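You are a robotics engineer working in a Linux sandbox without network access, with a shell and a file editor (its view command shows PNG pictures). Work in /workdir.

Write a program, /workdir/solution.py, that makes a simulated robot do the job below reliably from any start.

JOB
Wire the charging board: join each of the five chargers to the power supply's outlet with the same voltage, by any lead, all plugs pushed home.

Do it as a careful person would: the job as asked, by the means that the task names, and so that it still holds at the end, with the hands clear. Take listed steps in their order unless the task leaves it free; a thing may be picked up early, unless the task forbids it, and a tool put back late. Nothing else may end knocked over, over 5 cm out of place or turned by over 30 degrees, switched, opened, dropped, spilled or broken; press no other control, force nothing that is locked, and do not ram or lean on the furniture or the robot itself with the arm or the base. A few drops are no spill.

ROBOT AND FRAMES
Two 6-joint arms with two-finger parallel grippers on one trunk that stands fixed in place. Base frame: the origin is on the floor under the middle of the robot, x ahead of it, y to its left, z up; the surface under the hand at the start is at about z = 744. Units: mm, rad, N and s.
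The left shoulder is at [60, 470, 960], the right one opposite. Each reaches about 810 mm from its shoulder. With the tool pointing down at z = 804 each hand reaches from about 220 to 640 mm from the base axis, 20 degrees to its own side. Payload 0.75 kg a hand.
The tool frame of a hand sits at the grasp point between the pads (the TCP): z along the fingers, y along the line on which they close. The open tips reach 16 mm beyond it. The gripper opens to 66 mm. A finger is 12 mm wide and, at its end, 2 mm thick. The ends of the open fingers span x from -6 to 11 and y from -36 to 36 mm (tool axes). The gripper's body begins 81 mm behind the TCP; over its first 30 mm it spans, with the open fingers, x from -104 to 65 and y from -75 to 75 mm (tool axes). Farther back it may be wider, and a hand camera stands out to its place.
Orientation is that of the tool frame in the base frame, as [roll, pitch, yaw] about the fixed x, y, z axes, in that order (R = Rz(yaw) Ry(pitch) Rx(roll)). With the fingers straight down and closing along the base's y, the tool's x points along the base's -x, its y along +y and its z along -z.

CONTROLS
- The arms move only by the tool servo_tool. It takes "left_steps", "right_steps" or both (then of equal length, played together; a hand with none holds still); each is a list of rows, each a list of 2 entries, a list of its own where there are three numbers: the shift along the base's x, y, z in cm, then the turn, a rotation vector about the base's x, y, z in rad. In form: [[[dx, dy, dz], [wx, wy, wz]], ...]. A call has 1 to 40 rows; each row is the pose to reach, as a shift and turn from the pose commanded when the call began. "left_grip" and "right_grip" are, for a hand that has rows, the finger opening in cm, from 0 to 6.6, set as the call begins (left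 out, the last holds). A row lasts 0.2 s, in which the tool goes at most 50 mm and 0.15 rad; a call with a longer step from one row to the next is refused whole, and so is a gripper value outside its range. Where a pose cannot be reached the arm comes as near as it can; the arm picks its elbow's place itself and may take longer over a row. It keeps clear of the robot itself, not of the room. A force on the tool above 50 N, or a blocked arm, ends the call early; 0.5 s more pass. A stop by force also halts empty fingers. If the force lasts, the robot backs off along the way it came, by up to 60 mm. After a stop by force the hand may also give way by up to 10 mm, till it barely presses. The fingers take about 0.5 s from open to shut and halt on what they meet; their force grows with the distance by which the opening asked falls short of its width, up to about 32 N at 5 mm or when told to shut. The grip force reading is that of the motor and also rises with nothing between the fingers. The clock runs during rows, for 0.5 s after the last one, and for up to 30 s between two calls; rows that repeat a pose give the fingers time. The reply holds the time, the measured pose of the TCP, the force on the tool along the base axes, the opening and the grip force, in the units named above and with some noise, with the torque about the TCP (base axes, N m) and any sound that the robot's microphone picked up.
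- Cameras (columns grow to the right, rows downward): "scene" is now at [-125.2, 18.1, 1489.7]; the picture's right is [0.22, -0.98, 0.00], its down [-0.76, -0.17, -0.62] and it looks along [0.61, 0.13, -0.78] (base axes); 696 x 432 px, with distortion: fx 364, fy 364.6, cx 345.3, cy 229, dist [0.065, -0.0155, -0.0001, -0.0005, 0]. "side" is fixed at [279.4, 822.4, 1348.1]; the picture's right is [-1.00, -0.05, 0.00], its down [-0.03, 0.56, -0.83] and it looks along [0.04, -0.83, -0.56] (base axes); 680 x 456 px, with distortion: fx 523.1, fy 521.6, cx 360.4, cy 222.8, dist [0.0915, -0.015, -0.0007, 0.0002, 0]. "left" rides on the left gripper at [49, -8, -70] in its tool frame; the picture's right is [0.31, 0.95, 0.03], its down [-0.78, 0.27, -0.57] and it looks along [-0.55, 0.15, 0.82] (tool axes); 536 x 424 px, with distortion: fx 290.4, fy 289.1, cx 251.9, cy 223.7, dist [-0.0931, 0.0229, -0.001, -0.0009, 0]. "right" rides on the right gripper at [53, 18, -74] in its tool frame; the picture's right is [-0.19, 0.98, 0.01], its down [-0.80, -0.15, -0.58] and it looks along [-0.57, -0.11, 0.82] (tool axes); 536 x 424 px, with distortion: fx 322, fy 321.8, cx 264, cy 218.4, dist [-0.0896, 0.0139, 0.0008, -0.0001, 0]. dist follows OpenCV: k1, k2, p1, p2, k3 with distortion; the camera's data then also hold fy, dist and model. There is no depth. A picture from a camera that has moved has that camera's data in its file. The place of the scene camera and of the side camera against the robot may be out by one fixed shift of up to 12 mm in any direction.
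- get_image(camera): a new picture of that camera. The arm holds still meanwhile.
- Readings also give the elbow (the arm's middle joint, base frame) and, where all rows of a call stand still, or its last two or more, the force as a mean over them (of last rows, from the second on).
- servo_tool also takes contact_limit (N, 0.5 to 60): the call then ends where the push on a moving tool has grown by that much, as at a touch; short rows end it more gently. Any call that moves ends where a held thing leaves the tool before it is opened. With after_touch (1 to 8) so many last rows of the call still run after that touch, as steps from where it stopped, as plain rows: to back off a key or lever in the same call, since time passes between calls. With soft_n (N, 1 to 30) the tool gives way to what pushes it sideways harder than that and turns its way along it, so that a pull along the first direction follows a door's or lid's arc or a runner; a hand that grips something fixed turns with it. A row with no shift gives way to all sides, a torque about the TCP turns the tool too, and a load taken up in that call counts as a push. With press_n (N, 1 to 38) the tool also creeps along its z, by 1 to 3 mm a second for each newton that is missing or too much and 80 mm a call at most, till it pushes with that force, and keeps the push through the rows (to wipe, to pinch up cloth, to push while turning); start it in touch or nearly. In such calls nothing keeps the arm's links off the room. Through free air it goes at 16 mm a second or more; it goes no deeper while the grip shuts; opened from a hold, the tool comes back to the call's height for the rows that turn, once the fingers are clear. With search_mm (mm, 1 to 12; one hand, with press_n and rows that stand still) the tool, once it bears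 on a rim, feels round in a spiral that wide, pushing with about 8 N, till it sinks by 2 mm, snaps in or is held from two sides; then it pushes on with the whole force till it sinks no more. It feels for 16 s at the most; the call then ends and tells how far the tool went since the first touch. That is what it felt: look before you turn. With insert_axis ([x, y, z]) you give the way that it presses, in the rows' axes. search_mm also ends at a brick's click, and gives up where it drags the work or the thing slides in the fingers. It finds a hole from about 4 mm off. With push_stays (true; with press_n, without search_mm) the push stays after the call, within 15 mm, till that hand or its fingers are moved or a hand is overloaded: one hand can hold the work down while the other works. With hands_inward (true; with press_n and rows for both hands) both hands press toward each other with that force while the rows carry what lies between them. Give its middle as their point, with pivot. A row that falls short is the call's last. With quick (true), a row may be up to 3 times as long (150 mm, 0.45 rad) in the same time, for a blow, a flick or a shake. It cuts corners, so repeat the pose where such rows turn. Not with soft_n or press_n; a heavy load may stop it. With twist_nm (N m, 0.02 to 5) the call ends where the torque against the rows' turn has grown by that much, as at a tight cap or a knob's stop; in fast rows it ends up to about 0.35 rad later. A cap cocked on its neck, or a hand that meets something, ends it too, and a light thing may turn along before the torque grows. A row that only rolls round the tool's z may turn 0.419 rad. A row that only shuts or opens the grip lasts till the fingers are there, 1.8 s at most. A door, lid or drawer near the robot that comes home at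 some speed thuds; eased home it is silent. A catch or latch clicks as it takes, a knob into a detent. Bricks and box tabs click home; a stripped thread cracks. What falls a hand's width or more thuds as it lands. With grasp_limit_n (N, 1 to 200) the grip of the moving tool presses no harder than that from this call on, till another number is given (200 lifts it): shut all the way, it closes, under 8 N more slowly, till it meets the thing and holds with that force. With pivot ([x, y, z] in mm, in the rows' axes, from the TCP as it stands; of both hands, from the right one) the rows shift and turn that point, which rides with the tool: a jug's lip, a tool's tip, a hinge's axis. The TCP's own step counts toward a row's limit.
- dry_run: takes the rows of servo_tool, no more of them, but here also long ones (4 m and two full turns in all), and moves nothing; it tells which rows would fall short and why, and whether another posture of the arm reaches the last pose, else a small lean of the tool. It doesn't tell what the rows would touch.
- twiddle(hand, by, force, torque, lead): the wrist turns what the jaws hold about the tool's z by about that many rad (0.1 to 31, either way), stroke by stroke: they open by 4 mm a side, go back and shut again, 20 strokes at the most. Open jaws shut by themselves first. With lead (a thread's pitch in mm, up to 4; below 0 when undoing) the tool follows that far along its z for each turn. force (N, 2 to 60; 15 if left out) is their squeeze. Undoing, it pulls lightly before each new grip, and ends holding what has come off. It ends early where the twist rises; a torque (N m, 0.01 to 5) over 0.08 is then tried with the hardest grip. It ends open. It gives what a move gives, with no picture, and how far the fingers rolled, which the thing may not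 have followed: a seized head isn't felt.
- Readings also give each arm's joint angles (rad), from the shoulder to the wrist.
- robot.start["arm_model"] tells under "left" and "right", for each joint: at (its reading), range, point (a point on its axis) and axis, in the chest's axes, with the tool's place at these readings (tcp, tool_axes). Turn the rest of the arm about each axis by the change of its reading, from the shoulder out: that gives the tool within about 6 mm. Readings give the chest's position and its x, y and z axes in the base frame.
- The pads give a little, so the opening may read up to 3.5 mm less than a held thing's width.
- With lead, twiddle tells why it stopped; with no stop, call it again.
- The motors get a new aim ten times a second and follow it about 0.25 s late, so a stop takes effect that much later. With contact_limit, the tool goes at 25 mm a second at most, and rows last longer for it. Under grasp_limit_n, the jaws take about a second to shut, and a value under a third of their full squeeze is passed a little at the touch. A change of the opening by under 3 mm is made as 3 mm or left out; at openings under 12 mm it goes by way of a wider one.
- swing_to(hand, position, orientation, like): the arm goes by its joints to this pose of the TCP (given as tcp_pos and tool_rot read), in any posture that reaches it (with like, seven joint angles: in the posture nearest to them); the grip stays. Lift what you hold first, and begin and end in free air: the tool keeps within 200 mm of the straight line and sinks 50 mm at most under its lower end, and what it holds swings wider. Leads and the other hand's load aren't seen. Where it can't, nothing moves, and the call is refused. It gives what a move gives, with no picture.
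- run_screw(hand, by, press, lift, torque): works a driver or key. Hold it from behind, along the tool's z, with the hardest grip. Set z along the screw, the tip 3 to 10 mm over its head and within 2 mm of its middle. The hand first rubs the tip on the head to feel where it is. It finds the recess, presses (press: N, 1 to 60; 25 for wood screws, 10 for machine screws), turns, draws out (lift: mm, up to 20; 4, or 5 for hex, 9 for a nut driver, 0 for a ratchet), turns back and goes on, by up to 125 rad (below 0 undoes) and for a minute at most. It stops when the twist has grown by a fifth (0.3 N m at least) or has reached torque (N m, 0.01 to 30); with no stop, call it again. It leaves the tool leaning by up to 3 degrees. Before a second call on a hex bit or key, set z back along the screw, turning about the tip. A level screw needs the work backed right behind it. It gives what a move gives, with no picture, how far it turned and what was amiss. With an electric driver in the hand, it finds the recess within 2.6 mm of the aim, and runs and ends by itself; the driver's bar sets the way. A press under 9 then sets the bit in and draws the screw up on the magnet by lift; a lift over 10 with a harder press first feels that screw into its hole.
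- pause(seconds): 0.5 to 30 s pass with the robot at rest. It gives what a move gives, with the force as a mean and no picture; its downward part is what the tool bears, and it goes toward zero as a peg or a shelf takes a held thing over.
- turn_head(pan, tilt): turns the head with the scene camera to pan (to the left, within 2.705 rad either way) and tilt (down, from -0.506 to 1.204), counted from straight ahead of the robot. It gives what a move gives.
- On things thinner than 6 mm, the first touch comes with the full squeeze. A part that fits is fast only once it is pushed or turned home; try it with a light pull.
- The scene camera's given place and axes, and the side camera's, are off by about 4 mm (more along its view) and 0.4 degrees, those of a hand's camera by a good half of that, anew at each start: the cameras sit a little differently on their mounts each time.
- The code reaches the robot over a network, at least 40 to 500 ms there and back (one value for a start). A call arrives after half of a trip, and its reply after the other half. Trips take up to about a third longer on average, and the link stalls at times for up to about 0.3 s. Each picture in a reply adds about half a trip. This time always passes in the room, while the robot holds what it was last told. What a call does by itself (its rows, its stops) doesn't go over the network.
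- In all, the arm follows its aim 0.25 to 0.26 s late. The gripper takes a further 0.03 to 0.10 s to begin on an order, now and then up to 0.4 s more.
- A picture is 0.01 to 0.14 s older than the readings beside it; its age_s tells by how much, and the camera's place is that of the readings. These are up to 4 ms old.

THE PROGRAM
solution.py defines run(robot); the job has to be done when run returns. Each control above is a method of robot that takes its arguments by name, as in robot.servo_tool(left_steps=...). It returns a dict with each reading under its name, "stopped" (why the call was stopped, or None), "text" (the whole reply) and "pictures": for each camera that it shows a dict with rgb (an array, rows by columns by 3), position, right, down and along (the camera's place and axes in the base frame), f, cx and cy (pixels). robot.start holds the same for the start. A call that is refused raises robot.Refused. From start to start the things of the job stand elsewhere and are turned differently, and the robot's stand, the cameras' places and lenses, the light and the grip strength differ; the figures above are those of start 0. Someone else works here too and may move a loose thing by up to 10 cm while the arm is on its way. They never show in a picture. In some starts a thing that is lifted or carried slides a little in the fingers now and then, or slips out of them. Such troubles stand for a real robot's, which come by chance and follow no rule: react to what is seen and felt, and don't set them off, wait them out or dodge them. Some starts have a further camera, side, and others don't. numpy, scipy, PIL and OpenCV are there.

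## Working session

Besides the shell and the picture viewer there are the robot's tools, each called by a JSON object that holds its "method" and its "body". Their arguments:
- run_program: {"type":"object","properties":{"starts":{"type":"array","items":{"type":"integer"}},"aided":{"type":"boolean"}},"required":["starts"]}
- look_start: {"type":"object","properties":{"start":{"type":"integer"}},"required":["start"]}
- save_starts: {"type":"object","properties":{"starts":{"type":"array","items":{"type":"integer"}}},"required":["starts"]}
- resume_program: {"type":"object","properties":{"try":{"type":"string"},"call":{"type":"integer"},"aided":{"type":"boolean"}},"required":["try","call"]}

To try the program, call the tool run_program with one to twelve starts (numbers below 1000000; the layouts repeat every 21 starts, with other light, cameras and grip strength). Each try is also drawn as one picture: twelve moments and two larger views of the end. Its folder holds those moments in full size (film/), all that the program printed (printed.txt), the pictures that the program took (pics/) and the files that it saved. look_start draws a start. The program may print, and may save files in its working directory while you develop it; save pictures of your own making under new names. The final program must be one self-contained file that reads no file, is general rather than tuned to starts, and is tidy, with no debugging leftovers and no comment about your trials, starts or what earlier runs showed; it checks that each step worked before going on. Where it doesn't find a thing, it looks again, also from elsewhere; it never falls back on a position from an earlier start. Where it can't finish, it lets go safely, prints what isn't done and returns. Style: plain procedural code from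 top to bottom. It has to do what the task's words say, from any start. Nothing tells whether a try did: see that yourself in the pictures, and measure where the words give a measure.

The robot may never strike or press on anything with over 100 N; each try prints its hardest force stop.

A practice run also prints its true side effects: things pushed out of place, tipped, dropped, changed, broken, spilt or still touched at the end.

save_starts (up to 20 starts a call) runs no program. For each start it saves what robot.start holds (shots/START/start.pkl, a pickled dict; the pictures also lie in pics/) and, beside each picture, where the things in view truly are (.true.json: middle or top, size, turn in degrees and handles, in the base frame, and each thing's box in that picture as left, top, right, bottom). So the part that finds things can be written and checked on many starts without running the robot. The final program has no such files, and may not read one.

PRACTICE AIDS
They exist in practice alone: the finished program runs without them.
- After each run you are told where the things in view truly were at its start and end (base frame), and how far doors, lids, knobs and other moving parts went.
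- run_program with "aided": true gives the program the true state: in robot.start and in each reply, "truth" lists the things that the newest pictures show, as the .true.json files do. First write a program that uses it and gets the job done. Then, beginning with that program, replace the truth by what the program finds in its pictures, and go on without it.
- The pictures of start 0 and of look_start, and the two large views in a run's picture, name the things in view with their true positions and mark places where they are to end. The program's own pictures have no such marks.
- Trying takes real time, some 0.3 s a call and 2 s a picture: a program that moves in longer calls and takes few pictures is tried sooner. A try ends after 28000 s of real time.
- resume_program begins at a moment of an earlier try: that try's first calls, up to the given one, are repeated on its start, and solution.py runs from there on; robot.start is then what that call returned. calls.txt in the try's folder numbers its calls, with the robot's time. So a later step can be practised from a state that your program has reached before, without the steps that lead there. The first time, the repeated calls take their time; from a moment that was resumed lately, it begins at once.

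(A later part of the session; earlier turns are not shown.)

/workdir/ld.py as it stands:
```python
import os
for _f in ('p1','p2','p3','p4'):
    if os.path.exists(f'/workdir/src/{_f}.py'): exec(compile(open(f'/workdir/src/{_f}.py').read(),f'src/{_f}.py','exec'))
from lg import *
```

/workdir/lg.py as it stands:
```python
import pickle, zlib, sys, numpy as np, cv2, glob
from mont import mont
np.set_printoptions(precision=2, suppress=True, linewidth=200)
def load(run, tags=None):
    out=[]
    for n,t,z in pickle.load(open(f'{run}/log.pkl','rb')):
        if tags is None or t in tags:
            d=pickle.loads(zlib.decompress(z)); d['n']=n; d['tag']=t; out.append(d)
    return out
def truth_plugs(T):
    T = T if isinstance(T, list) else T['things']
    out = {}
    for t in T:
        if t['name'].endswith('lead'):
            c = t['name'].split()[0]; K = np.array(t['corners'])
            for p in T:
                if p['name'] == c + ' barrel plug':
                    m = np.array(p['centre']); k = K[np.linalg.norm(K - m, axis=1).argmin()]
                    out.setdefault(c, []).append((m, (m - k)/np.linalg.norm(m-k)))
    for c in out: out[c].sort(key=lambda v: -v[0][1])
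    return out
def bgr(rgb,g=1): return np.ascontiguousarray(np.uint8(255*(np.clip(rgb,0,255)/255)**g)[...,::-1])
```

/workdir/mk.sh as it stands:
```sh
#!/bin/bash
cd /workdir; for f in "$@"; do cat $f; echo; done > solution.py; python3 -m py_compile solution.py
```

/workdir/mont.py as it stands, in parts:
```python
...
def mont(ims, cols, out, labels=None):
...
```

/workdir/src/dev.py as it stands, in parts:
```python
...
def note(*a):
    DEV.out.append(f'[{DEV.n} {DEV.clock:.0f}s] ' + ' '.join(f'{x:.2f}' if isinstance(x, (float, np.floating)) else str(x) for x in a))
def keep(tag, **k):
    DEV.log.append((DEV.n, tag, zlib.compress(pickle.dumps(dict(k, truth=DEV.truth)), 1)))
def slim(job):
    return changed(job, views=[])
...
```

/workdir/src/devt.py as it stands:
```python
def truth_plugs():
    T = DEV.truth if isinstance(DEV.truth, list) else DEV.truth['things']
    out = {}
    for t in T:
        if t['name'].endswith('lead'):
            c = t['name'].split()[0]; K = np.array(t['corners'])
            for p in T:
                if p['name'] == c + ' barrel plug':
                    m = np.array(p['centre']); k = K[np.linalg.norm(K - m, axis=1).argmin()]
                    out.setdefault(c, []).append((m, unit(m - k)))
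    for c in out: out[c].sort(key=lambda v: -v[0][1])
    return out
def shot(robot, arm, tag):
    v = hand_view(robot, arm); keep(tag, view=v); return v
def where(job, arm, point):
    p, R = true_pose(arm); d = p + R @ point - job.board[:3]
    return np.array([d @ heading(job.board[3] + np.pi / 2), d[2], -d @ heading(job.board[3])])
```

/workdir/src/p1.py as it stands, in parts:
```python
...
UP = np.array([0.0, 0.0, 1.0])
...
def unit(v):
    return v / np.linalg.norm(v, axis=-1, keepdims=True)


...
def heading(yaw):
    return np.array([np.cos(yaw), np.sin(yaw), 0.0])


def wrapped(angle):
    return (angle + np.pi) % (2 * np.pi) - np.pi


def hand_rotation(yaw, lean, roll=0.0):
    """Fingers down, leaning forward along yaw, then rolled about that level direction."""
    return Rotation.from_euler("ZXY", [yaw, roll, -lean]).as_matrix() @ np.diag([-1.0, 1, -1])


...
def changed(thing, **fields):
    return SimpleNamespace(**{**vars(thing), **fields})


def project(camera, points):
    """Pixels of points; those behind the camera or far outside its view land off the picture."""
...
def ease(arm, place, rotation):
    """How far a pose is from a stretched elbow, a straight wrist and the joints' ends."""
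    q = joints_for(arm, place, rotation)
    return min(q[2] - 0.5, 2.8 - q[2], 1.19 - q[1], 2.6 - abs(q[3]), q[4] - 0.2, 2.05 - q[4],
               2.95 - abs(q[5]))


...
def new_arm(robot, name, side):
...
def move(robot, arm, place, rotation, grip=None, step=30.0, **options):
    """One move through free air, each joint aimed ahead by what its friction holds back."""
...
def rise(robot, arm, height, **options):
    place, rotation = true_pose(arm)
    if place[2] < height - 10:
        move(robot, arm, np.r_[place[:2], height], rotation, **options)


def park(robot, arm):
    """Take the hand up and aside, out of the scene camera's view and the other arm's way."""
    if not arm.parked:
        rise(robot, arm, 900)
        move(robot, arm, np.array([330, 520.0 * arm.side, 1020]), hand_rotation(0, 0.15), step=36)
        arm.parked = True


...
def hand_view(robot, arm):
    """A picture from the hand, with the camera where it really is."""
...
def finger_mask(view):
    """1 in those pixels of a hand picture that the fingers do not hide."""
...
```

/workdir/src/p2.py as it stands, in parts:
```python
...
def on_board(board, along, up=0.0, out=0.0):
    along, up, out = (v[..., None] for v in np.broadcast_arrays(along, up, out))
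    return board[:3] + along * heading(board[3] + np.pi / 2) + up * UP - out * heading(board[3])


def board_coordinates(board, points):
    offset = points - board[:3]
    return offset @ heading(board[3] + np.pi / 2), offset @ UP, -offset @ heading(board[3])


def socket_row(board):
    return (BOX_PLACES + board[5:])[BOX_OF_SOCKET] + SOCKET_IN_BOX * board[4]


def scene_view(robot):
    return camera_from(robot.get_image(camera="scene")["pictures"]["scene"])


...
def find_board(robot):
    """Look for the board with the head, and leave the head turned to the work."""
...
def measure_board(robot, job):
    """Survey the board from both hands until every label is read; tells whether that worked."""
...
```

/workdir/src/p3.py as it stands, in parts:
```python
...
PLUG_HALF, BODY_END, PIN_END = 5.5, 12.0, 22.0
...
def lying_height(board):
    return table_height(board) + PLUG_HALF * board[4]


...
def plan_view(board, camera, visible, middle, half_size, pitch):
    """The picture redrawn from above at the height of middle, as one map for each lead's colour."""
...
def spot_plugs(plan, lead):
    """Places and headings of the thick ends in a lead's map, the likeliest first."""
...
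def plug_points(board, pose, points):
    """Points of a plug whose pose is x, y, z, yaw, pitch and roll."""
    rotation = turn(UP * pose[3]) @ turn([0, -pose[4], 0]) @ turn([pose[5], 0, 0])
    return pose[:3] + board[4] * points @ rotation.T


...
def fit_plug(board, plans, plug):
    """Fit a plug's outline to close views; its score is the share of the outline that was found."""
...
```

```bash
cd /workdir && cat > g5.py <<'E'
from ld import *
import time
D=pickle.load(open('P.pkl','rb')); ims=[]; lab=[]; rows=[]
def draw(view,board,p,sz=170):
    im=cv2.resize(bgr(view.rgb,.7),None,fx=1.3,fy=1.3); pose=np.r_[p.place,p.yaw,p.pitch,p.roll]
    for part in (BODY,SLEEVE):
        cv2.polylines(im,[cv2.convexHull(np.int32(((project(view,plug_points(board,pose,part))+.5)*1.3-.5)*16))],True,(0,255,0),1,cv2.LINE_AA,4)
    x,y=np.int32(project(view,p.place)*1.3); h=sz//2
    return cv2.copyMakeBorder(im,300,300,300,300,0)[y+300-h:y+300+h,x+240:x+360]
if __name__=='__main__':
  for d in D:
    b=d['job'].board; t=time.time(); c=np.r_[d['c'][:2],lying_height(b)]
    plans=[plan_view(b,v,finger_mask(v),c,(60,60),.5) for v in d['views']]
    C=[p for p in spot_plugs(plans[1],d['colour']) if np.linalg.norm(p.place-c)<30]
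    if not C: print(d['run'],d['colour'],'none'); continue
    p=fit_plug(b,plans,C[0]); zt=np.median([e['c0'][2] for e in D if e['run']==d['run']])
    rows.append([*(p.place-C[0].place)[:2],np.degrees(wrapped(p.yaw-C[0].yaw)),np.degrees(wrapped(p.yaw-np.arctan2(d['a'][1],d['a'][0]))),p.place[2]-c[2],d['c0'][2]-zt,np.degrees(p.pitch),np.degrees(p.roll),C[0].score,p.score])
    if p.score<.7 or abs(rows[-1][4])>2 or abs(rows[-1][6])>4: print(d['run'],d['colour'],np.array(rows[-1]))
    ims.append(draw(d['views'][1],b,p)); lab.append(f"{d['run']} {p.score:.2f}")
  print(np.median(rows,0),np.std(rows,0),time.time()-t); mont(ims,16,'v/m.png',lab)
E
python3 g5.py
```

```text
10 white [  0.78  -0.11 -10.25 -10.18   1.21   0.    -1.85   8.27   0.19   0.21]
10 black [-2.04  1.61 -0.27 -7.12  4.14  0.   -4.47 -2.32  1.    0.51]
10 white [ 1.18 -1.92  3.02  1.59 -3.2   0.    3.73 -1.13  1.13  0.87]
13 blue [-0.71 -3.32 -2.98 -0.15 -1.63  0.5   4.25  3.16  1.21  0.92]
13 red [ 0.07  4.68  3.14 -1.15 -0.81 -0.5   4.93 -2.27  1.22  0.76]
13 white [  3.45 -21.07 -17.6  174.27  -0.64  -0.5   39.92   5.4    0.51   0.62]
13 blue [-0.3  -0.68  3.48  5.96  1.65  1.5   0.68 -5.31  1.15  0.51]
13 yellow [-0.85  4.92  1.35  1.35 -2.71  0.5   8.25  2.22  1.2   0.74]
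14 black [ 0.35  2.85  0.91 -0.96 -0.25  0.    4.32  3.81  1.07  0.84]
14 white [-5.32 -2.96  2.45  0.65 -2.37  0.    6.55 -0.53  0.73  0.78]
14 black [ 1.36  3.99  5.3   3.06 -1.46  0.    4.46 -6.14  1.25  0.6 ]
14 red [-0.51  0.72  1.95  3.82 -7.3   0.    3.86  5.26  1.31  0.76]
14 white [  6.1  -17.37  16.77 174.96 -16.9    0.    26.14   9.07   0.33   0.84]
14 blue [ -0.73   2.27  -3.89  -2.58  -0.85   0.   -22.04 -11.05   1.24   0.82]
14 yellow [ 0.3   3.59  7.15  1.71 -1.31  0.    4.13 -1.54  1.26  0.78]
16 black [  1.37   7.05  -8.46 178.94  -1.04   0.    -0.15  -1.6    0.99   0.42]
16 black [ 0.39 -2.1   2.61 -1.68  1.87  0.   -1.08 -2.97  0.85  0.67]
16 red [-0.87  4.98 -1.54  2.75 -1.22  0.    6.88 -2.97  1.21  0.86]
16 white [ 0.01 -3.5   0.6   0.6  -3.07  0.   -4.07 -5.03  0.73  0.92]
17 white [  3.08  10.24   5.1   12.51 -15.5    2.   -30.43  12.56   0.58   0.46]
17 yellow [  4.52 -15.97  -7.19   0.08   7.87   8.     8.43   5.67   1.11   0.91]
17 white [ -0.54  -4.97   0.77 171.07   0.8    1.    -0.84   2.55   0.34   0.37]
18 black [-0.26  1.86 -0.12 -0.12  0.47  0.    2.15  2.37  1.06  0.59]
18 red [-1.6  -3.66 -2.51  0.33 -2.63  0.   10.12 -2.64  1.17  0.91]
18 white [  2.9    1.3  -10.08  -2.94  -4.87   0.    -1.39  11.31   0.56   0.39]
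18 white [ 0.06 -5.3   7.15  1.44 -5.39  0.    4.54 -9.99  0.84  0.89]
18 blue [ 0.11  6.4   2.76 -0.1   0.26  0.    4.16 -4.84  1.27  0.92]
2 black [ -0.6    4.07  -2.12 170.13   0.57   0.     1.55   2.97   1.04   0.43]
2 white [ 0.65 -0.09  1.53 -0.34 -1.92  0.   -3.3   6.4   0.87  0.66]
2 yellow [-4.02 -1.61 -0.54  0.17  0.19  0.    5.19 12.08  1.33  0.9 ]
2 white [-1.57 -2.41  2.03 -0.2  -3.31  0.    6.81 -7.14  0.87  0.88]
9 red [-5.1  -5.17 -2.51 -1.32 -0.15  0.    5.9  -1.16  1.27  0.88]
9 black [-0.02  2.18 -0.58  2.02 -2.52  0.    4.61 -2.92  1.19  0.92]
9 red [3.63 8.35 0.04 1.84 1.47 0.   4.79 0.06 1.34 0.91]
9 yellow [ 1.81  2.81  4.9  -0.87 -1.79  0.   -0.2  -1.89  1.27  0.51]
[ 0.19  0.72  0.77  0.17 -0.53  0.    1.84 -0.34  1.19  0.89] [ 2.16  5.84  4.82 44.52  3.26  1.    7.66  4.6   0.25  0.17] 0.4706761837005615
```

View /workdir/v/m.png

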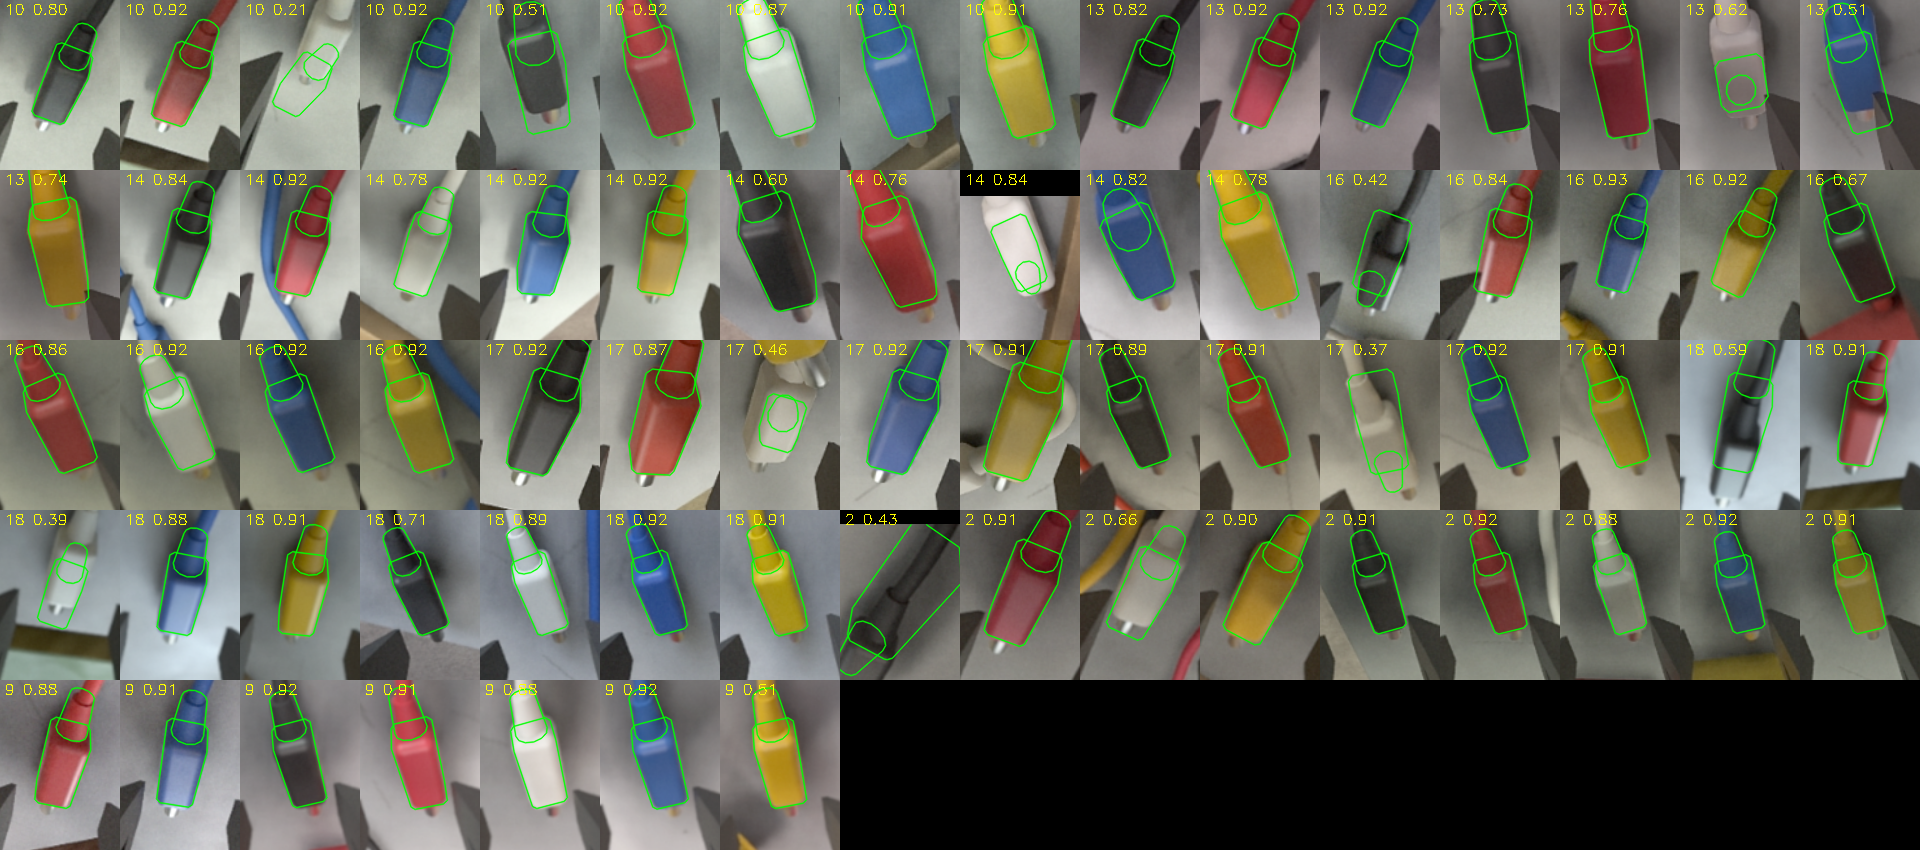

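```bash
cd /workdir && cat > src/p4.py <<'E'
# ---------------------------------------------------------------- choosing poses

# The hand's outline in the tool frame: a finger's two outer edges (y from its inner face), then
# the rail that it runs on and the cameras. PAD is the point of the pads that takes a plug.
FINGER_EDGES = np.vstack([np.linspace([-1.4, 2.5, 16.3], [-20, 22, -30], 9),
                          np.linspace([8.4, 2.5, 16.3], [17, 22, -30], 9),
                          np.linspace([-24, 27, -40], [-29, 29, -73], 5),
                          np.linspace([28, 27, -40], [28, 29, -73], 5)])
HAND_BODY = np.array([[x, y, -73] for x in (-27, 17) for y in (45, 60, 77)]
                     + [[45, 30, -62], [68, 30, -66], [-100, 22, -93], [-113, 22, -115]])
PAD = np.array([3.5, 0, 10.5])
LEANS = (0.4, 0.28, 0.55, 0.7)
ROLLS = (0, 0.15, -0.15, 0.3, -0.3, 0.45, -0.45, 0.6, -0.6)
CARRY_HEIGHT = 65.0


def clearance(job, arm, place, rotation, opening):
    """The least gap between the hand and the board, the plugs in it and the robot's own deck."""
    half = np.vstack([FINGER_EDGES + [0, opening / 2, 0], HAND_BODY])
    points = place + np.vstack([half, half * [1, -1, 1]]) @ rotation.T
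    along, up, out = board_coordinates(job.board, points)
    size = job.board[4]
    gaps = [np.maximum(out, up - size * np.where(abs(along) < 110, 51, 39)),
            np.maximum(out - 15, up + 21 * size),
            (points - arm.shoulder - [110, 0, -122])[:, ::2].max(1)]
    gaps += [np.max([abs(along - socket_row(job.board)[socket]) - 7, up - 7, out - 45], 0)
             for socket in job.seated]
    return np.min(gaps)


def comfort(job, arm, point, rotation, opening):
    """How well the hand can come down to this point with its pads; -inf where it can't."""
    place = point - rotation @ PAD
    reach = min(ease(arm, place + height * UP, rotation) for height in (0, 60))
    gap = clearance(job, arm, place, rotation, opening) if reach > 0 else 0
    return -np.inf if gap < 1 else 2 * min(reach - 0.25, 0) + 0.1 * min(gap - 5, 0)


def best_approach(job, arm, socket, lean):
    """The merit and the roll of the best way to hold a plug into a socket at this lean."""
    home = on_board(job.board, socket_row(job.board)[socket], 0, BODY_END * job.board[4])

    def merit(roll):
        rotation = hand_rotation(job.board[3], lean, roll)
        beyond = home + 20 * heading(job.board[3]) - rotation @ PAD
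        return (comfort(job, arm, home, rotation, 17) - 0.4 * abs(roll)
                if ease(arm, beyond, rotation) > 0 else -np.inf)

    return max((merit(roll), roll) for roll in ROLLS)


def best_grip(job, plug, socket):
    """The arm and pose that take a plug and bring it to the socket; None if there are none.

    Without a socket any grip will do, since the plug is only to be laid elsewhere.
    """
    best, grip = -np.inf, None
    leans, flips = (LEANS, [0]) if socket is not None else (LEANS + (0.1, -0.1, -0.3), [0, np.pi])
    for arm, lean, flip in itertools.product(job.arms, leans, flips):
        onward = 0 if socket is None else best_approach(job, arm, socket, lean)[0]
        for roll in ROLLS[:5 if socket is not None else None]:
            rotation = hand_rotation(plug.yaw + flip, lean + plug.pitch * np.cos(flip), roll)
            merit = onward - 1.5 * abs(roll) - abs(lean - 0.4)
            if merit > best:
                merit += comfort(job, arm, plug.place, rotation, 19)
            if merit > best:
                best, grip = merit, SimpleNamespace(arm=arm, lean=lean, flip=flip,
                                                    rotation=rotation, merit=merit)
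    return grip


def look_pose(job, arm, target, yaw, slant, distance):
    """A pose that shows the target between the open fingers from above, slanting across yaw."""
    best, pose = -np.inf, None
    sight = unit(np.array([8.0, 0, 16]) - arm.mount[0])
    wanted = unit(0.3 * heading(yaw) + slant * heading(yaw + np.pi / 2) - UP)
    for swing, lean, roll in itertools.product(np.arange(-5, 6) * 0.55, (-0.3, -0.1, 0.1, 0.3), ROLLS):
        rotation = hand_rotation(yaw + swing, lean, roll)
        place = target - rotation @ (sight * distance + arm.mount[0])
        merit = -np.linalg.norm(rotation @ sight - wanted) - 0.15 * abs(swing)
        if (merit > best and ease(arm, place, rotation) > 0.03
                and clearance(job, arm, place, rotation, 66) > 8):
            best, pose = merit, (place, rotation)
    return pose


# ---------------------------------------------------------------- looking for plugs

def travel(robot, job, arm, place, rotation, grip=None):
    """Go to a pose by way of a height that clears the board, with the other hand out of the way."""
    for other in job.arms:
        if other is not arm:
            park(robot, other)
    height = job.board[2] + 95
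    rise(robot, arm, height)
    if place[2] < height - 10:
        move(robot, arm, np.r_[place[:2], height], rotation, grip)
    move(robot, arm, place, rotation, grip)


def overview(robot, job):
    """A plan view of the whole table from the head."""
    for arm in job.arms:
        park(robot, arm)
    board, camera = job.board, scene_view(robot)
    camera.place += job.scene_shift
    middle = on_board(board, -40, lying_height(board) - board[2], 140)
    return plan_view(board, camera, np.ones(camera.rgb.shape[:2]), middle, (210, 460), 2.0)


def close_look(robot, job, arm, plug):
    """Measure a plug from two sides. Returns it, or None where there is none, and the views."""
    plans = []
    views = []  # dev
    for slant in (0.25, -0.25):
        pose = look_pose(job, arm, plug.place, plug.yaw, slant, 185)
        if pose is None:
            return None, plans
        travel(robot, job, arm, *pose, grip=66)
        view = hand_view(robot, arm)
        views.append(view)  # dev
        plans.append(plan_view(job.board, view, finger_mask(view), plug.place, (85, 85), 0.5))
    keep('look', views=views, plug=plug, board=job.board)  # dev
    return None, plans
E
cat > e9.py <<'E'
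def run(robot):
    job = SimpleNamespace(arms=[new_arm(robot, "left", 1), new_arm(robot, "right", -1)], seated={})
    for arm in job.arms: park(robot, arm)
    job.first_board = find_board(robot)
    ok = measure_board(robot, job)
    note(ok, job.board, [len(v.marks) for v in job.views]); keep('cal', job=slim(job), scene=scene_view(robot))
    T = truth_plugs()
    for end in (0, 1):
        for colour in ('white', 'black', 'yellow'):
            if len(T[colour]) < 2: continue
            c0, a = T[colour][end]
            plug = SimpleNamespace(lead=colour, place=np.r_[c0[:2], lying_height(job.board)], yaw=np.arctan2(a[1], a[0]), pitch=0., c0=c0, dz=c0[2] - np.median([m[2] for v in T.values() for m, _ in v]))
            g = best_grip(job, plug, None)
            if g is None: note('skip', colour, end); continue
            close_look(robot, job, g.arm, plug)
            travel(robot, job, g.arm, plug.place + 24 * UP - g.rotation @ PAD, g.rotation, 20)
            keep('near', view=hand_view(robot, g.arm))
E
./mk.sh src/p1.py src/p2.py src/p3.py src/p4.py src/devt.py e9.py src/dev.py
cat > g6.py <<'E'
from ld import *
import time
S=pickle.load(open('S40.pkl','rb')); job=load('runs/009_start2',['cal'])[0]['job']; job.seated={}
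for a in job.arms: a.error*=0
for s,cam,b,T in S[:24]:
    if b is None or s in (21,22): continue
    job.board=b; out=[]; t=time.time()
    for c in T:
        for end,(m,a) in enumerate(T[c]):
            p=SimpleNamespace(place=m,yaw=np.arctan2(a[1],a[0]),pitch=0)
            r=''.join((g.arm.name[0] if g else '.') for g in [best_grip(job,p,k) for k in ([0,1,2,3,5,None] if end==0 else [4,6,7,8,9,None])])
            if '.' in r: out.append(f'{c[:3]}{end}:{r}')
    print(s,np.int32(b[:2]),' '.join(out))
print(time.time()-t)
E
python3 g6.py
```

```text
0 [516  64] 
1 [ 530 -119] whi0:.rrrrl yel0:.rrrrl
3 [529  28] 
4 [522 102] whi1:.rrrrr yel1:.rrrrr
5 [537 117] bla1:.rrrrr whi1:...... blu1:lll..r yel1:.rrrrr
6 [ 483 -179] red1:..rrrr
7 [533  48] 
8 [548 -35] red0:llll.l blu0:llll.l yel0:llll.l yel1:......
9 [ 507 -131] yel0:.rrrrr
10 [534 -91] blu0:llll.l
11 [532 124] yel1:.....r
12 [515 -91] yel0:......
13 [542 -33] 
14 [ 513 -131] whi1:......
15 [513  37] 
16 [539 -22] yel0:.....l
17 [524 -59] yel0:llll.l
18 [538  69] 
19 [532  13] yel1:.....r
20 [521  45] yel0:.....l
23 [522  26] blu0:......
0.571204662322998
```

{"method": "run_program", "body": {"starts": [10,17,18,16,2,13], "aided": true}}

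```text
start 10: the program ran to its end; ended at 207 s after 119 calls; force stops 0; side effects: none; picture: runs/011_start10/film.png
truly, at the start (base frame, mm): black lead middle [296.0, -168.0, 734.0]; black barrel plug middle [296.0, 50.0, 737.0], turned 135.0 degrees; black barrel plug middle [310.0, -375.0, 737.0], turned -103.0 degrees; red lead middle [317.0, -33.0, 735.0]; red barrel plug middle [309.0, 186.0, 737.0], turned -1.0 degrees; red barrel plug middle [340.0, -245.0, 737.0], turned -64.0 degrees; white lead middle [332.0, -83.0, 737.0]; white barrel plug middle [385.0, 112.0, 737.0], turned 30.0 degrees; white barrel plug middle [404.0, -275.0, 737.0], turned 171.0 degrees; blue lead middle [455.0, -50.0, 737.0]; blue barrel plug middle [466.0, 167.0, 737.0], turned 30.0 degrees; blue barrel plug middle [512.0, -234.0, 737.0], turned -108.0 degrees; yellow lead middle [440.0, -151.0, 735.0]; yellow barrel plug middle [453.0, 67.0, 737.0], turned 125.0 degrees; yellow barrel plug middle [473.0, -364.0, 737.0], turned -168.0 degrees; insert box middle [473.0, -443.0, 752.0], turned -69.0 degrees
truly, at the end (base frame, mm): black lead middle [296.0, -168.0, 734.0]; black barrel plug middle [296.0, 50.0, 737.0], turned 135.0 degrees; black barrel plug middle [310.0, -375.0, 737.0], turned -103.0 degrees; red lead middle [317.0, -33.0, 735.0]; red barrel plug middle [309.0, 186.0, 737.0], turned -1.0 degrees; red barrel plug middle [340.0, -245.0, 737.0], turned -64.0 degrees; white lead middle [332.0, -83.0, 737.0]; white barrel plug middle [385.0, 112.0, 737.0], turned 30.0 degrees; white barrel plug middle [404.0, -275.0, 737.0], turned 171.0 degrees; blue lead middle [455.0, -50.0, 737.0]; blue barrel plug middle [466.0, 167.0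, 737.0], turned 30.0 degrees; blue barrel plug middle [512.0, -234.0, 737.0], turned -108.0 degrees; yellow lead middle [440.0, -151.0, 735.0]; yellow barrel plug middle [453.0, 67.0, 737.0], turned 125.0 degrees; yellow barrel plug middle [473.0, -364.0, 737.0], turned -168.0 degrees; insert box middle [473.0, -443.0, 752.0], turned -69.0 degrees

start 17: the program ran to its end; ended at 218 s after 117 calls; force stops 0; side effects: none; picture: runs/011_start17/film.png
truly, at the start (base frame, mm): black lead middle [350.0, 16.0, 748.0]; black barrel plug middle [353.0, 236.0, 749.0], turned 39.0 degrees; black barrel plug middle [344.0, -204.0, 750.0], turned -92.0 degrees; red lead middle [338.0, -58.0, 750.0]; red barrel plug middle [307.0, 152.0, 749.0], turned 146.0 degrees; red barrel plug middle [328.0, -273.0, 749.0], turned -151.0 degrees; white lead middle [469.0, 3.0, 748.0]; white barrel plug middle [489.0, 193.0, 751.0], turned 144.0 degrees; white barrel plug middle [431.0, -211.0, 750.0], turned 172.0 degrees; blue lead middle [417.0, -25.0, 746.0]; blue barrel plug middle [403.0, 189.0, 749.0], turned -143.0 degrees; blue barrel plug middle [376.0, -239.0, 749.0], turned 46.0 degrees; yellow lead middle [479.0, -61.0, 748.0]; yellow barrel plug middle [476.0, 158.0, 757.0], turned -18.0 degrees; yellow barrel plug middle [461.0, -280.0, 749.0], turned -4.0 degrees; insert box middle [399.0, -391.0, 764.0], turned -64.0 degrees
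truly, at the end (base frame, mm): black lead middle [350.0, 16.0, 748.0]; black barrel plug middle [353.0, 236.0, 749.0], turned 39.0 degrees; black barrel plug middle [344.0, -204.0, 750.0], turned -92.0 degrees; red lead middle [338.0, -58.0, 750.0]; red barrel plug middle [307.0, 152.0, 749.0], turned 146.0 degrees; red barrel plug middle [328.0, -273.0, 749.0], turned -151.0 degrees; white lead middle [469.0, 3.0, 748.0]; white barrel plug middle [489.0, 193.0, 751.0], turned 144.0 degrees; white barrel plug middle [431.0, -211.0, 750.0], turned 172.0 degrees; blue lead middle [417.0, -25.0, 746.0]; blue barrel plug middle [403.0, 189.0, 749.0], turned -143.0 degrees; blue barrel plug middle [376.0, -239.0, 749.0], turned 46.0 degrees; yellow lead middle [479.0, -61.0, 748.0]; yellow barrel plug middle [476.0, 158.0, 757.0], turned -18.0 degrees; yellow barrel plug middle [461.0, -280.0, 749.0], turned -4.0 degrees; insert box middle [399.0, -391.0, 764.0], turned -64.0 degrees
truly, parts that move: left case latch turns from 0 (shut) to 85 (open) degrees: 85 at the start, 85 to 85 on the way, 85 at the end

start 18: the program ran to its end; ended at 231 s after 121 calls; force stops 0; side effects: none; picture: runs/011_start18/film.png
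truly, at the start (base frame, mm): black lead middle [322.0, 113.0, 744.0]; black barrel plug middle [285.0, 321.0, 747.0], turned 176.0 degrees; black barrel plug middle [291.0, -75.0, 747.0], turned -156.0 degrees; red lead middle [343.0, 153.0, 745.0]; red barrel plug middle [370.0, 363.0, 747.0], turned 168.0 degrees; red barrel plug middle [352.0, -56.0, 747.0], turned -110.0 degrees; white lead middle [401.0, 143.0, 745.0]; white barrel plug middle [417.0, 360.0, 747.0], turned 28.0 degrees; white barrel plug middle [398.0, -75.0, 747.0], turned -50.0 degrees; blue lead middle [394.0, 31.0, 744.0]; blue barrel plug middle [378.0, 246.0, 747.0], turned 164.0 degrees; blue barrel plug middle [426.0, -184.0, 747.0], turned -14.0 degrees; yellow lead middle [436.0, 112.0, 744.0]; yellow barrel plug middle [478.0, 320.0, 747.0], turned 141.0 degrees; yellow barrel plug middle [460.0, -102.0, 747.0], turned -4.0 degrees; insert box middle [377.0, -321.0, 763.0], turned -109.0 degrees
truly, at the end (base frame, mm): black lead middle [322.0, 113.0, 744.0]; black barrel plug middle [285.0, 321.0, 747.0], turned 176.0 degrees; black barrel plug middle [291.0, -75.0, 747.0], turned -156.0 degrees; red lead middle [343.0, 153.0, 745.0]; red barrel plug middle [370.0, 363.0, 747.0], turned 168.0 degrees; red barrel plug middle [352.0, -56.0, 747.0], turned -110.0 degrees; white lead middle [401.0, 143.0, 745.0]; white barrel plug middle [417.0, 360.0, 747.0], turned 28.0 degrees; white barrel plug middle [398.0, -75.0, 747.0], turned -50.0 degrees; blue lead middle [394.0, 31.0, 744.0]; blue barrel plug middle [378.0, 246.0, 747.0], turned 164.0 degrees; blue barrel plug middle [426.0, -184.0, 747.0], turned -14.0 degrees; yellow lead middle [436.0, 112.0, 744.0]; yellow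 barrel plug middle [478.0, 320.0, 747.0], turned 141.0 degrees; yellow barrel plug middle [460.0, -102.0, 747.0], turned -4.0 degrees; insert box middle [497.0, -275.0, 763.0], turned -115.0 degrees

start 16: the program ran to its end; ended at 254 s after 124 calls; force stops 0; side effects: the hand isn't clear of dc yellow lead b; picture: runs/011_start16/film.png
truly, at the start (base frame, mm): black lead middle [297.0, -134.0, 735.0]; black barrel plug middle [330.0, 74.0, 738.0], turned 122.0 degrees; black barrel plug middle [300.0, -352.0, 738.0], turned -117.0 degrees; red lead middle [387.0, 39.0, 735.0]; red barrel plug middle [365.0, 242.0, 738.0], turned 116.0 degrees; red barrel plug middle [390.0, -178.0, 738.0], turned -19.0 degrees; white lead middle [369.0, -86.0, 736.0]; white barrel plug middle [348.0, 123.0, 739.0], turned 128.0 degrees; white barrel plug middle [357.0, -304.0, 738.0], turned 150.0 degrees; blue lead middle [458.0, -84.0, 737.0]; blue barrel plug middle [481.0, 129.0, 738.0], turned 148.0 degrees; blue barrel plug middle [474.0, -297.0, 738.0], turned 135.0 degrees; yellow lead middle [476.0, -23.0, 735.0]; yellow barrel plug middle [499.0, 189.0, 738.0], turned 106.0 degrees; yellow barrel plug middle [463.0, -240.0, 738.0], turned 34.0 degrees; insert box middle [291.0, -397.0, 754.0], turned -81.0 degrees
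truly, at the end (base frame, mm): black lead middle [297.0, -134.0, 735.0]; black barrel plug middle [330.0, 74.0, 738.0], turned 122.0 degrees; black barrel plug middle [300.0, -352.0, 738.0], turned -117.0 degrees; red lead middle [387.0, 39.0, 735.0]; red barrel plug middle [365.0, 242.0, 738.0], turned 116.0 degrees; red barrel plug middle [390.0, -178.0, 738.0], turned -19.0 degrees; white lead middle [369.0, -86.0, 736.0]; white barrel plug middle [348.0, 123.0, 739.0], turned 128.0 degrees; white barrel plug middle [357.0, -304.0, 738.0], turned 150.0 degrees; blue lead middle [458.0, -84.0, 737.0]; blue barrel plug middle [481.0, 129.0, 738.0], turned 148.0 degrees; blue barrel plug middle [474.0, -297.0, 738.0], turned 135.0 degrees; yellow lead middle [476.0, -23.0, 735.0]; yellow barrel plug middle [499.0, 189.0, 738.0], turned 106.0 degrees; yellow barrel plug middle [463.0, -240.0, 738.0], turned 34.0 degrees; insert box middle [394.0, -380.0, 754.0], turned -78.0 degrees
truly, parts that move: left case latch turns from 0 (shut) to 85 (open) degrees: 85 at the start, 85 to 85 on the way, 85 at the end

start 2: the program ran to its end; ended at 237 s after 121 calls; force stops 0; side effects: none; picture: runs/011_start2/film.png
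truly, at the start (base frame, mm): black lead middle [309.0, 58.0, 749.0]; black barrel plug middle [298.0, 265.0, 753.0], turned 69.0 degrees; black barrel plug middle [256.0, -152.0, 753.0], turned -108.0 degrees; red lead middle [340.0, 82.0, 749.0]; red barrel plug middle [367.0, 301.0, 753.0], turned 132.0 degrees; red barrel plug middle [313.0, -137.0, 753.0], turned -18.0 degrees; white lead middle [349.0, -21.0, 749.0]; white barrel plug middle [380.0, 197.0, 753.0], turned -175.0 degrees; white barrel plug middle [319.0, -240.0, 753.0], turned -6.0 degrees; blue lead middle [460.0, -74.0, 749.0]; blue barrel plug middle [525.0, 129.0, 753.0], turned 93.0 degrees; blue barrel plug middle [390.0, -275.0, 753.0], turned -106.0 degrees; yellow lead middle [413.0, 118.0, 750.0]; yellow barrel plug middle [505.0, 282.0, 753.0], turned 100.0 degrees; yellow barrel plug middle [390.0, -93.0, 753.0], turned -85.0 degrees; insert box middle [278.0, -309.0, 768.0], turned -123.0 degrees
truly, at the end (base frame, mm): black lead middle [309.0, 58.0, 749.0]; black barrel plug middle [298.0, 265.0, 753.0], turned 69.0 degrees; black barrel plug middle [256.0, -152.0, 753.0], turned -108.0 degrees; red lead middle [340.0, 82.0, 749.0]; red barrel plug middle [367.0, 301.0, 753.0], turned 132.0 degrees; red barrel plug middle [313.0, -137.0, 753.0], turned -18.0 degrees; white lead middle [349.0, -21.0, 749.0]; white barrel plug middle [380.0, 197.0, 753.0], turned -175.0 degrees; white barrel plug middle [319.0, -240.0, 753.0], turned -6.0 degrees; blue lead middle [460.0, -74.0, 749.0]; blue barrel plug middle [525.0, 129.0, 753.0], turned 93.0 degrees; blue barrel plug middle [390.0, -275.0, 753.0], turned -106.0 degrees; yellow lead middle [413.0, 118.0, 750.0]; yellow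 barrel plug middle [505.0, 282.0, 753.0], turned 100.0 degrees; yellow barrel plug middle [390.0, -93.0, 753.0], turned -85.0 degrees; insert box middle [278.0, -309.0, 768.0], turned -123.0 degrees
truly, parts that move: left case latch turns from 0 (shut) to 85 (open) degrees: 85 at the start, 85 to 85 on the way, 85 at the end

start 13: the program ran to its end; ended at 241 s after 121 calls; force stops 0; side effects: none; picture: runs/011_start13/film.png
truly, at the start (base frame, mm): black lead middle [300.0, 34.0, 750.0]; black barrel plug middle [359.0, 236.0, 752.0], turned 138.0 degrees; black barrel plug middle [347.0, -157.0, 753.0], turned -60.0 degrees; red lead middle [329.0, -72.0, 749.0]; red barrel plug middle [358.0, 141.0, 752.0], turned -45.0 degrees; red barrel plug middle [283.0, -285.0, 752.0], turned 38.0 degrees; white lead middle [432.0, -170.0, 751.0]; white barrel plug middle [474.0, 39.0, 753.0], turned 69.0 degrees; white barrel plug middle [461.0, -380.0, 752.0], turned 99.0 degrees; blue lead middle [401.0, -28.0, 751.0]; blue barrel plug middle [417.0, 178.0, 753.0], turned 152.0 degrees; blue barrel plug middle [453.0, -233.0, 754.0], turned -72.0 degrees; yellow lead middle [434.0, -125.0, 750.0]; yellow barrel plug middle [422.0, 68.0, 752.0], turned -164.0 degrees; yellow barrel plug middle [378.0, -312.0, 753.0], turned -180.0 degrees; insert box middle [307.0, -372.0, 767.0], turned -109.0 degrees
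truly, at the end (base frame, mm): black lead middle [300.0, 34.0, 750.0]; black barrel plug middle [359.0, 236.0, 752.0], turned 138.0 degrees; black barrel plug middle [347.0, -157.0, 753.0], turned -60.0 degrees; red lead middle [329.0, -72.0, 749.0]; red barrel plug middle [358.0, 141.0, 752.0], turned -45.0 degrees; red barrel plug middle [283.0, -285.0, 752.0], turned 38.0 degrees; white lead middle [432.0, -170.0, 751.0]; white barrel plug middle [474.0, 39.0, 753.0], turned 69.0 degrees; white barrel plug middle [461.0, -380.0, 752.0], turned 99.0 degrees; blue lead middle [401.0, -28.0, 751.0]; blue barrel plug middle [417.0, 178.0, 753.0], turned 152.0 degrees; blue barrel plug middle [453.0, -233.0, 754.0], turned -72.0 degrees; yellow lead middle [434.0, -125.0, 750.0]; yellow barrel plug middle [422.0, 68.0, 752.0], turned -164.0 degrees; yellow barrel plug middle [378.0, -312.0, 753.0], turned -180.0 degrees; insert box middle [307.0, -372.0, 767.0], turned -109.0 degrees
```

```bash
cd /workdir && cat > g7.py <<'E'
from g5 import *
D=[]
for r in sorted(glob.glob('runs/011_*')):
    L=load(r)
    for d,e in zip(L,L[1:]):
        if d['tag']=='look': d['run']=r.split('start')[1]; d['near']=e['view']; D.append(d)
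ims=[];lab=[];rows=[]
for d in D:
    b=d['board']; q=d['plug']; c=q.place; t=time.time()
    plans=[plan_view(b,v,finger_mask(v),c,(85,85),.5) for v in d['views']]
    C=[p for p in spot_plugs(plans[0],q.lead) if np.linalg.norm(p.place-c)<30]
    if not C: print(d['run'],q.lead,'none'); C=[changed(q,score=0)]
    p=fit_plug(b,plans,C[0])
    rows.append([*(p.place-C[0].place)[:2],np.degrees(wrapped(p.yaw-C[0].yaw)),np.degrees(wrapped(p.yaw-q.yaw)),p.place[2]-c[2],q.dz,np.degrees(p.pitch),np.degrees(p.roll),C[0].score,p.score])
    if p.score<.75 or abs(rows[-1][4])>1.5 or abs(rows[-1][6])>3: print(d['run'],q.lead,np.array(rows[-1]))
    if q.lead!='yellow':
      for v in d['views'][:1]+[d['near']]: ims.append(draw(v,b,p,150)); lab.append(f"{d['run']} {p.score:.2f}")
print(np.median(rows,0),np.std(rows,0),time.time()-t); mont(ims,12,'v/m.png',lab)
E
python3 g7.py
```

```text
10 white [-2.63 -3.31 -0.05  0.02  1.58  0.   -3.98 18.05  0.75  0.69]
10 black [-0.91 -3.52 -2.62 -0.02 -0.33  0.    4.92 -3.38  0.95  0.91]
10 white [ 0.07  0.86  2.96  1.53 -1.71  0.   -3.62  9.58  1.21  0.72]
13 white [-0.   -2.36  1.18  4.01 -0.33  0.5   4.42  3.8   1.04  0.68]
13 white [-1.77  0.06 -5.05 -3.18 -0.62 -0.5   3.24 -3.97  0.98  0.68]
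13 yellow [-1.22  2.37  0.29  0.29  2.05  0.5   1.21  2.66  1.32  0.9 ]
16 white [  1.44   0.37  -3.99  -3.09   0.39   1.     7.7  -11.39   0.95   0.63]
16 black [ 0.25  1.74  3.08  0.48 -2.16  0.   -1.3  -0.43  0.98  0.89]
16 white [ 0.1   1.32  0.2   0.2  -2.53  0.    0.69  5.53  0.92  0.75]
16 black [ 0.25  2.29  5.48  1.2  -1.05  0.    1.34  4.76  0.71  0.65]
17 white [ -0.27  -4.11  -2.34   5.07   4.4    2.   -24.06   9.01   0.89   0.61]
17 yellow [ 2.92 -7.21 -5.96  1.31  8.68  8.    4.51  3.24  1.32  0.89]
17 white [ 0.46  0.64  1.84  2.15 -0.38  1.   -0.16  4.81  1.05  0.71]
18 white [  0.83  -0.78   0.44  -2.42  -1.76   0.   -15.41  16.13   0.87   0.51]
18 white [-0.85  0.4  -1.3   2.99 -1.07  0.    0.74 11.41  0.96  0.74]
18 black [ 0.81  2.38  0.41 -0.5   0.52  0.   -0.01  7.48  1.14  0.69]
2 white [-1.33 -3.17  2.46  0.59  0.54  0.   -1.21  9.24  1.21  0.68]
2 white [-1.8  -0.49  2.7   0.47  1.93  0.    0.61  9.04  1.22  0.74]
[-0.22  0.57  0.24  0.01  0.21  0.    0.31  2.63  1.08  0.88] [1.5  2.56 3.29 1.73 1.95 1.37 5.27 5.79 0.18 0.11] 0.7060434818267822
```

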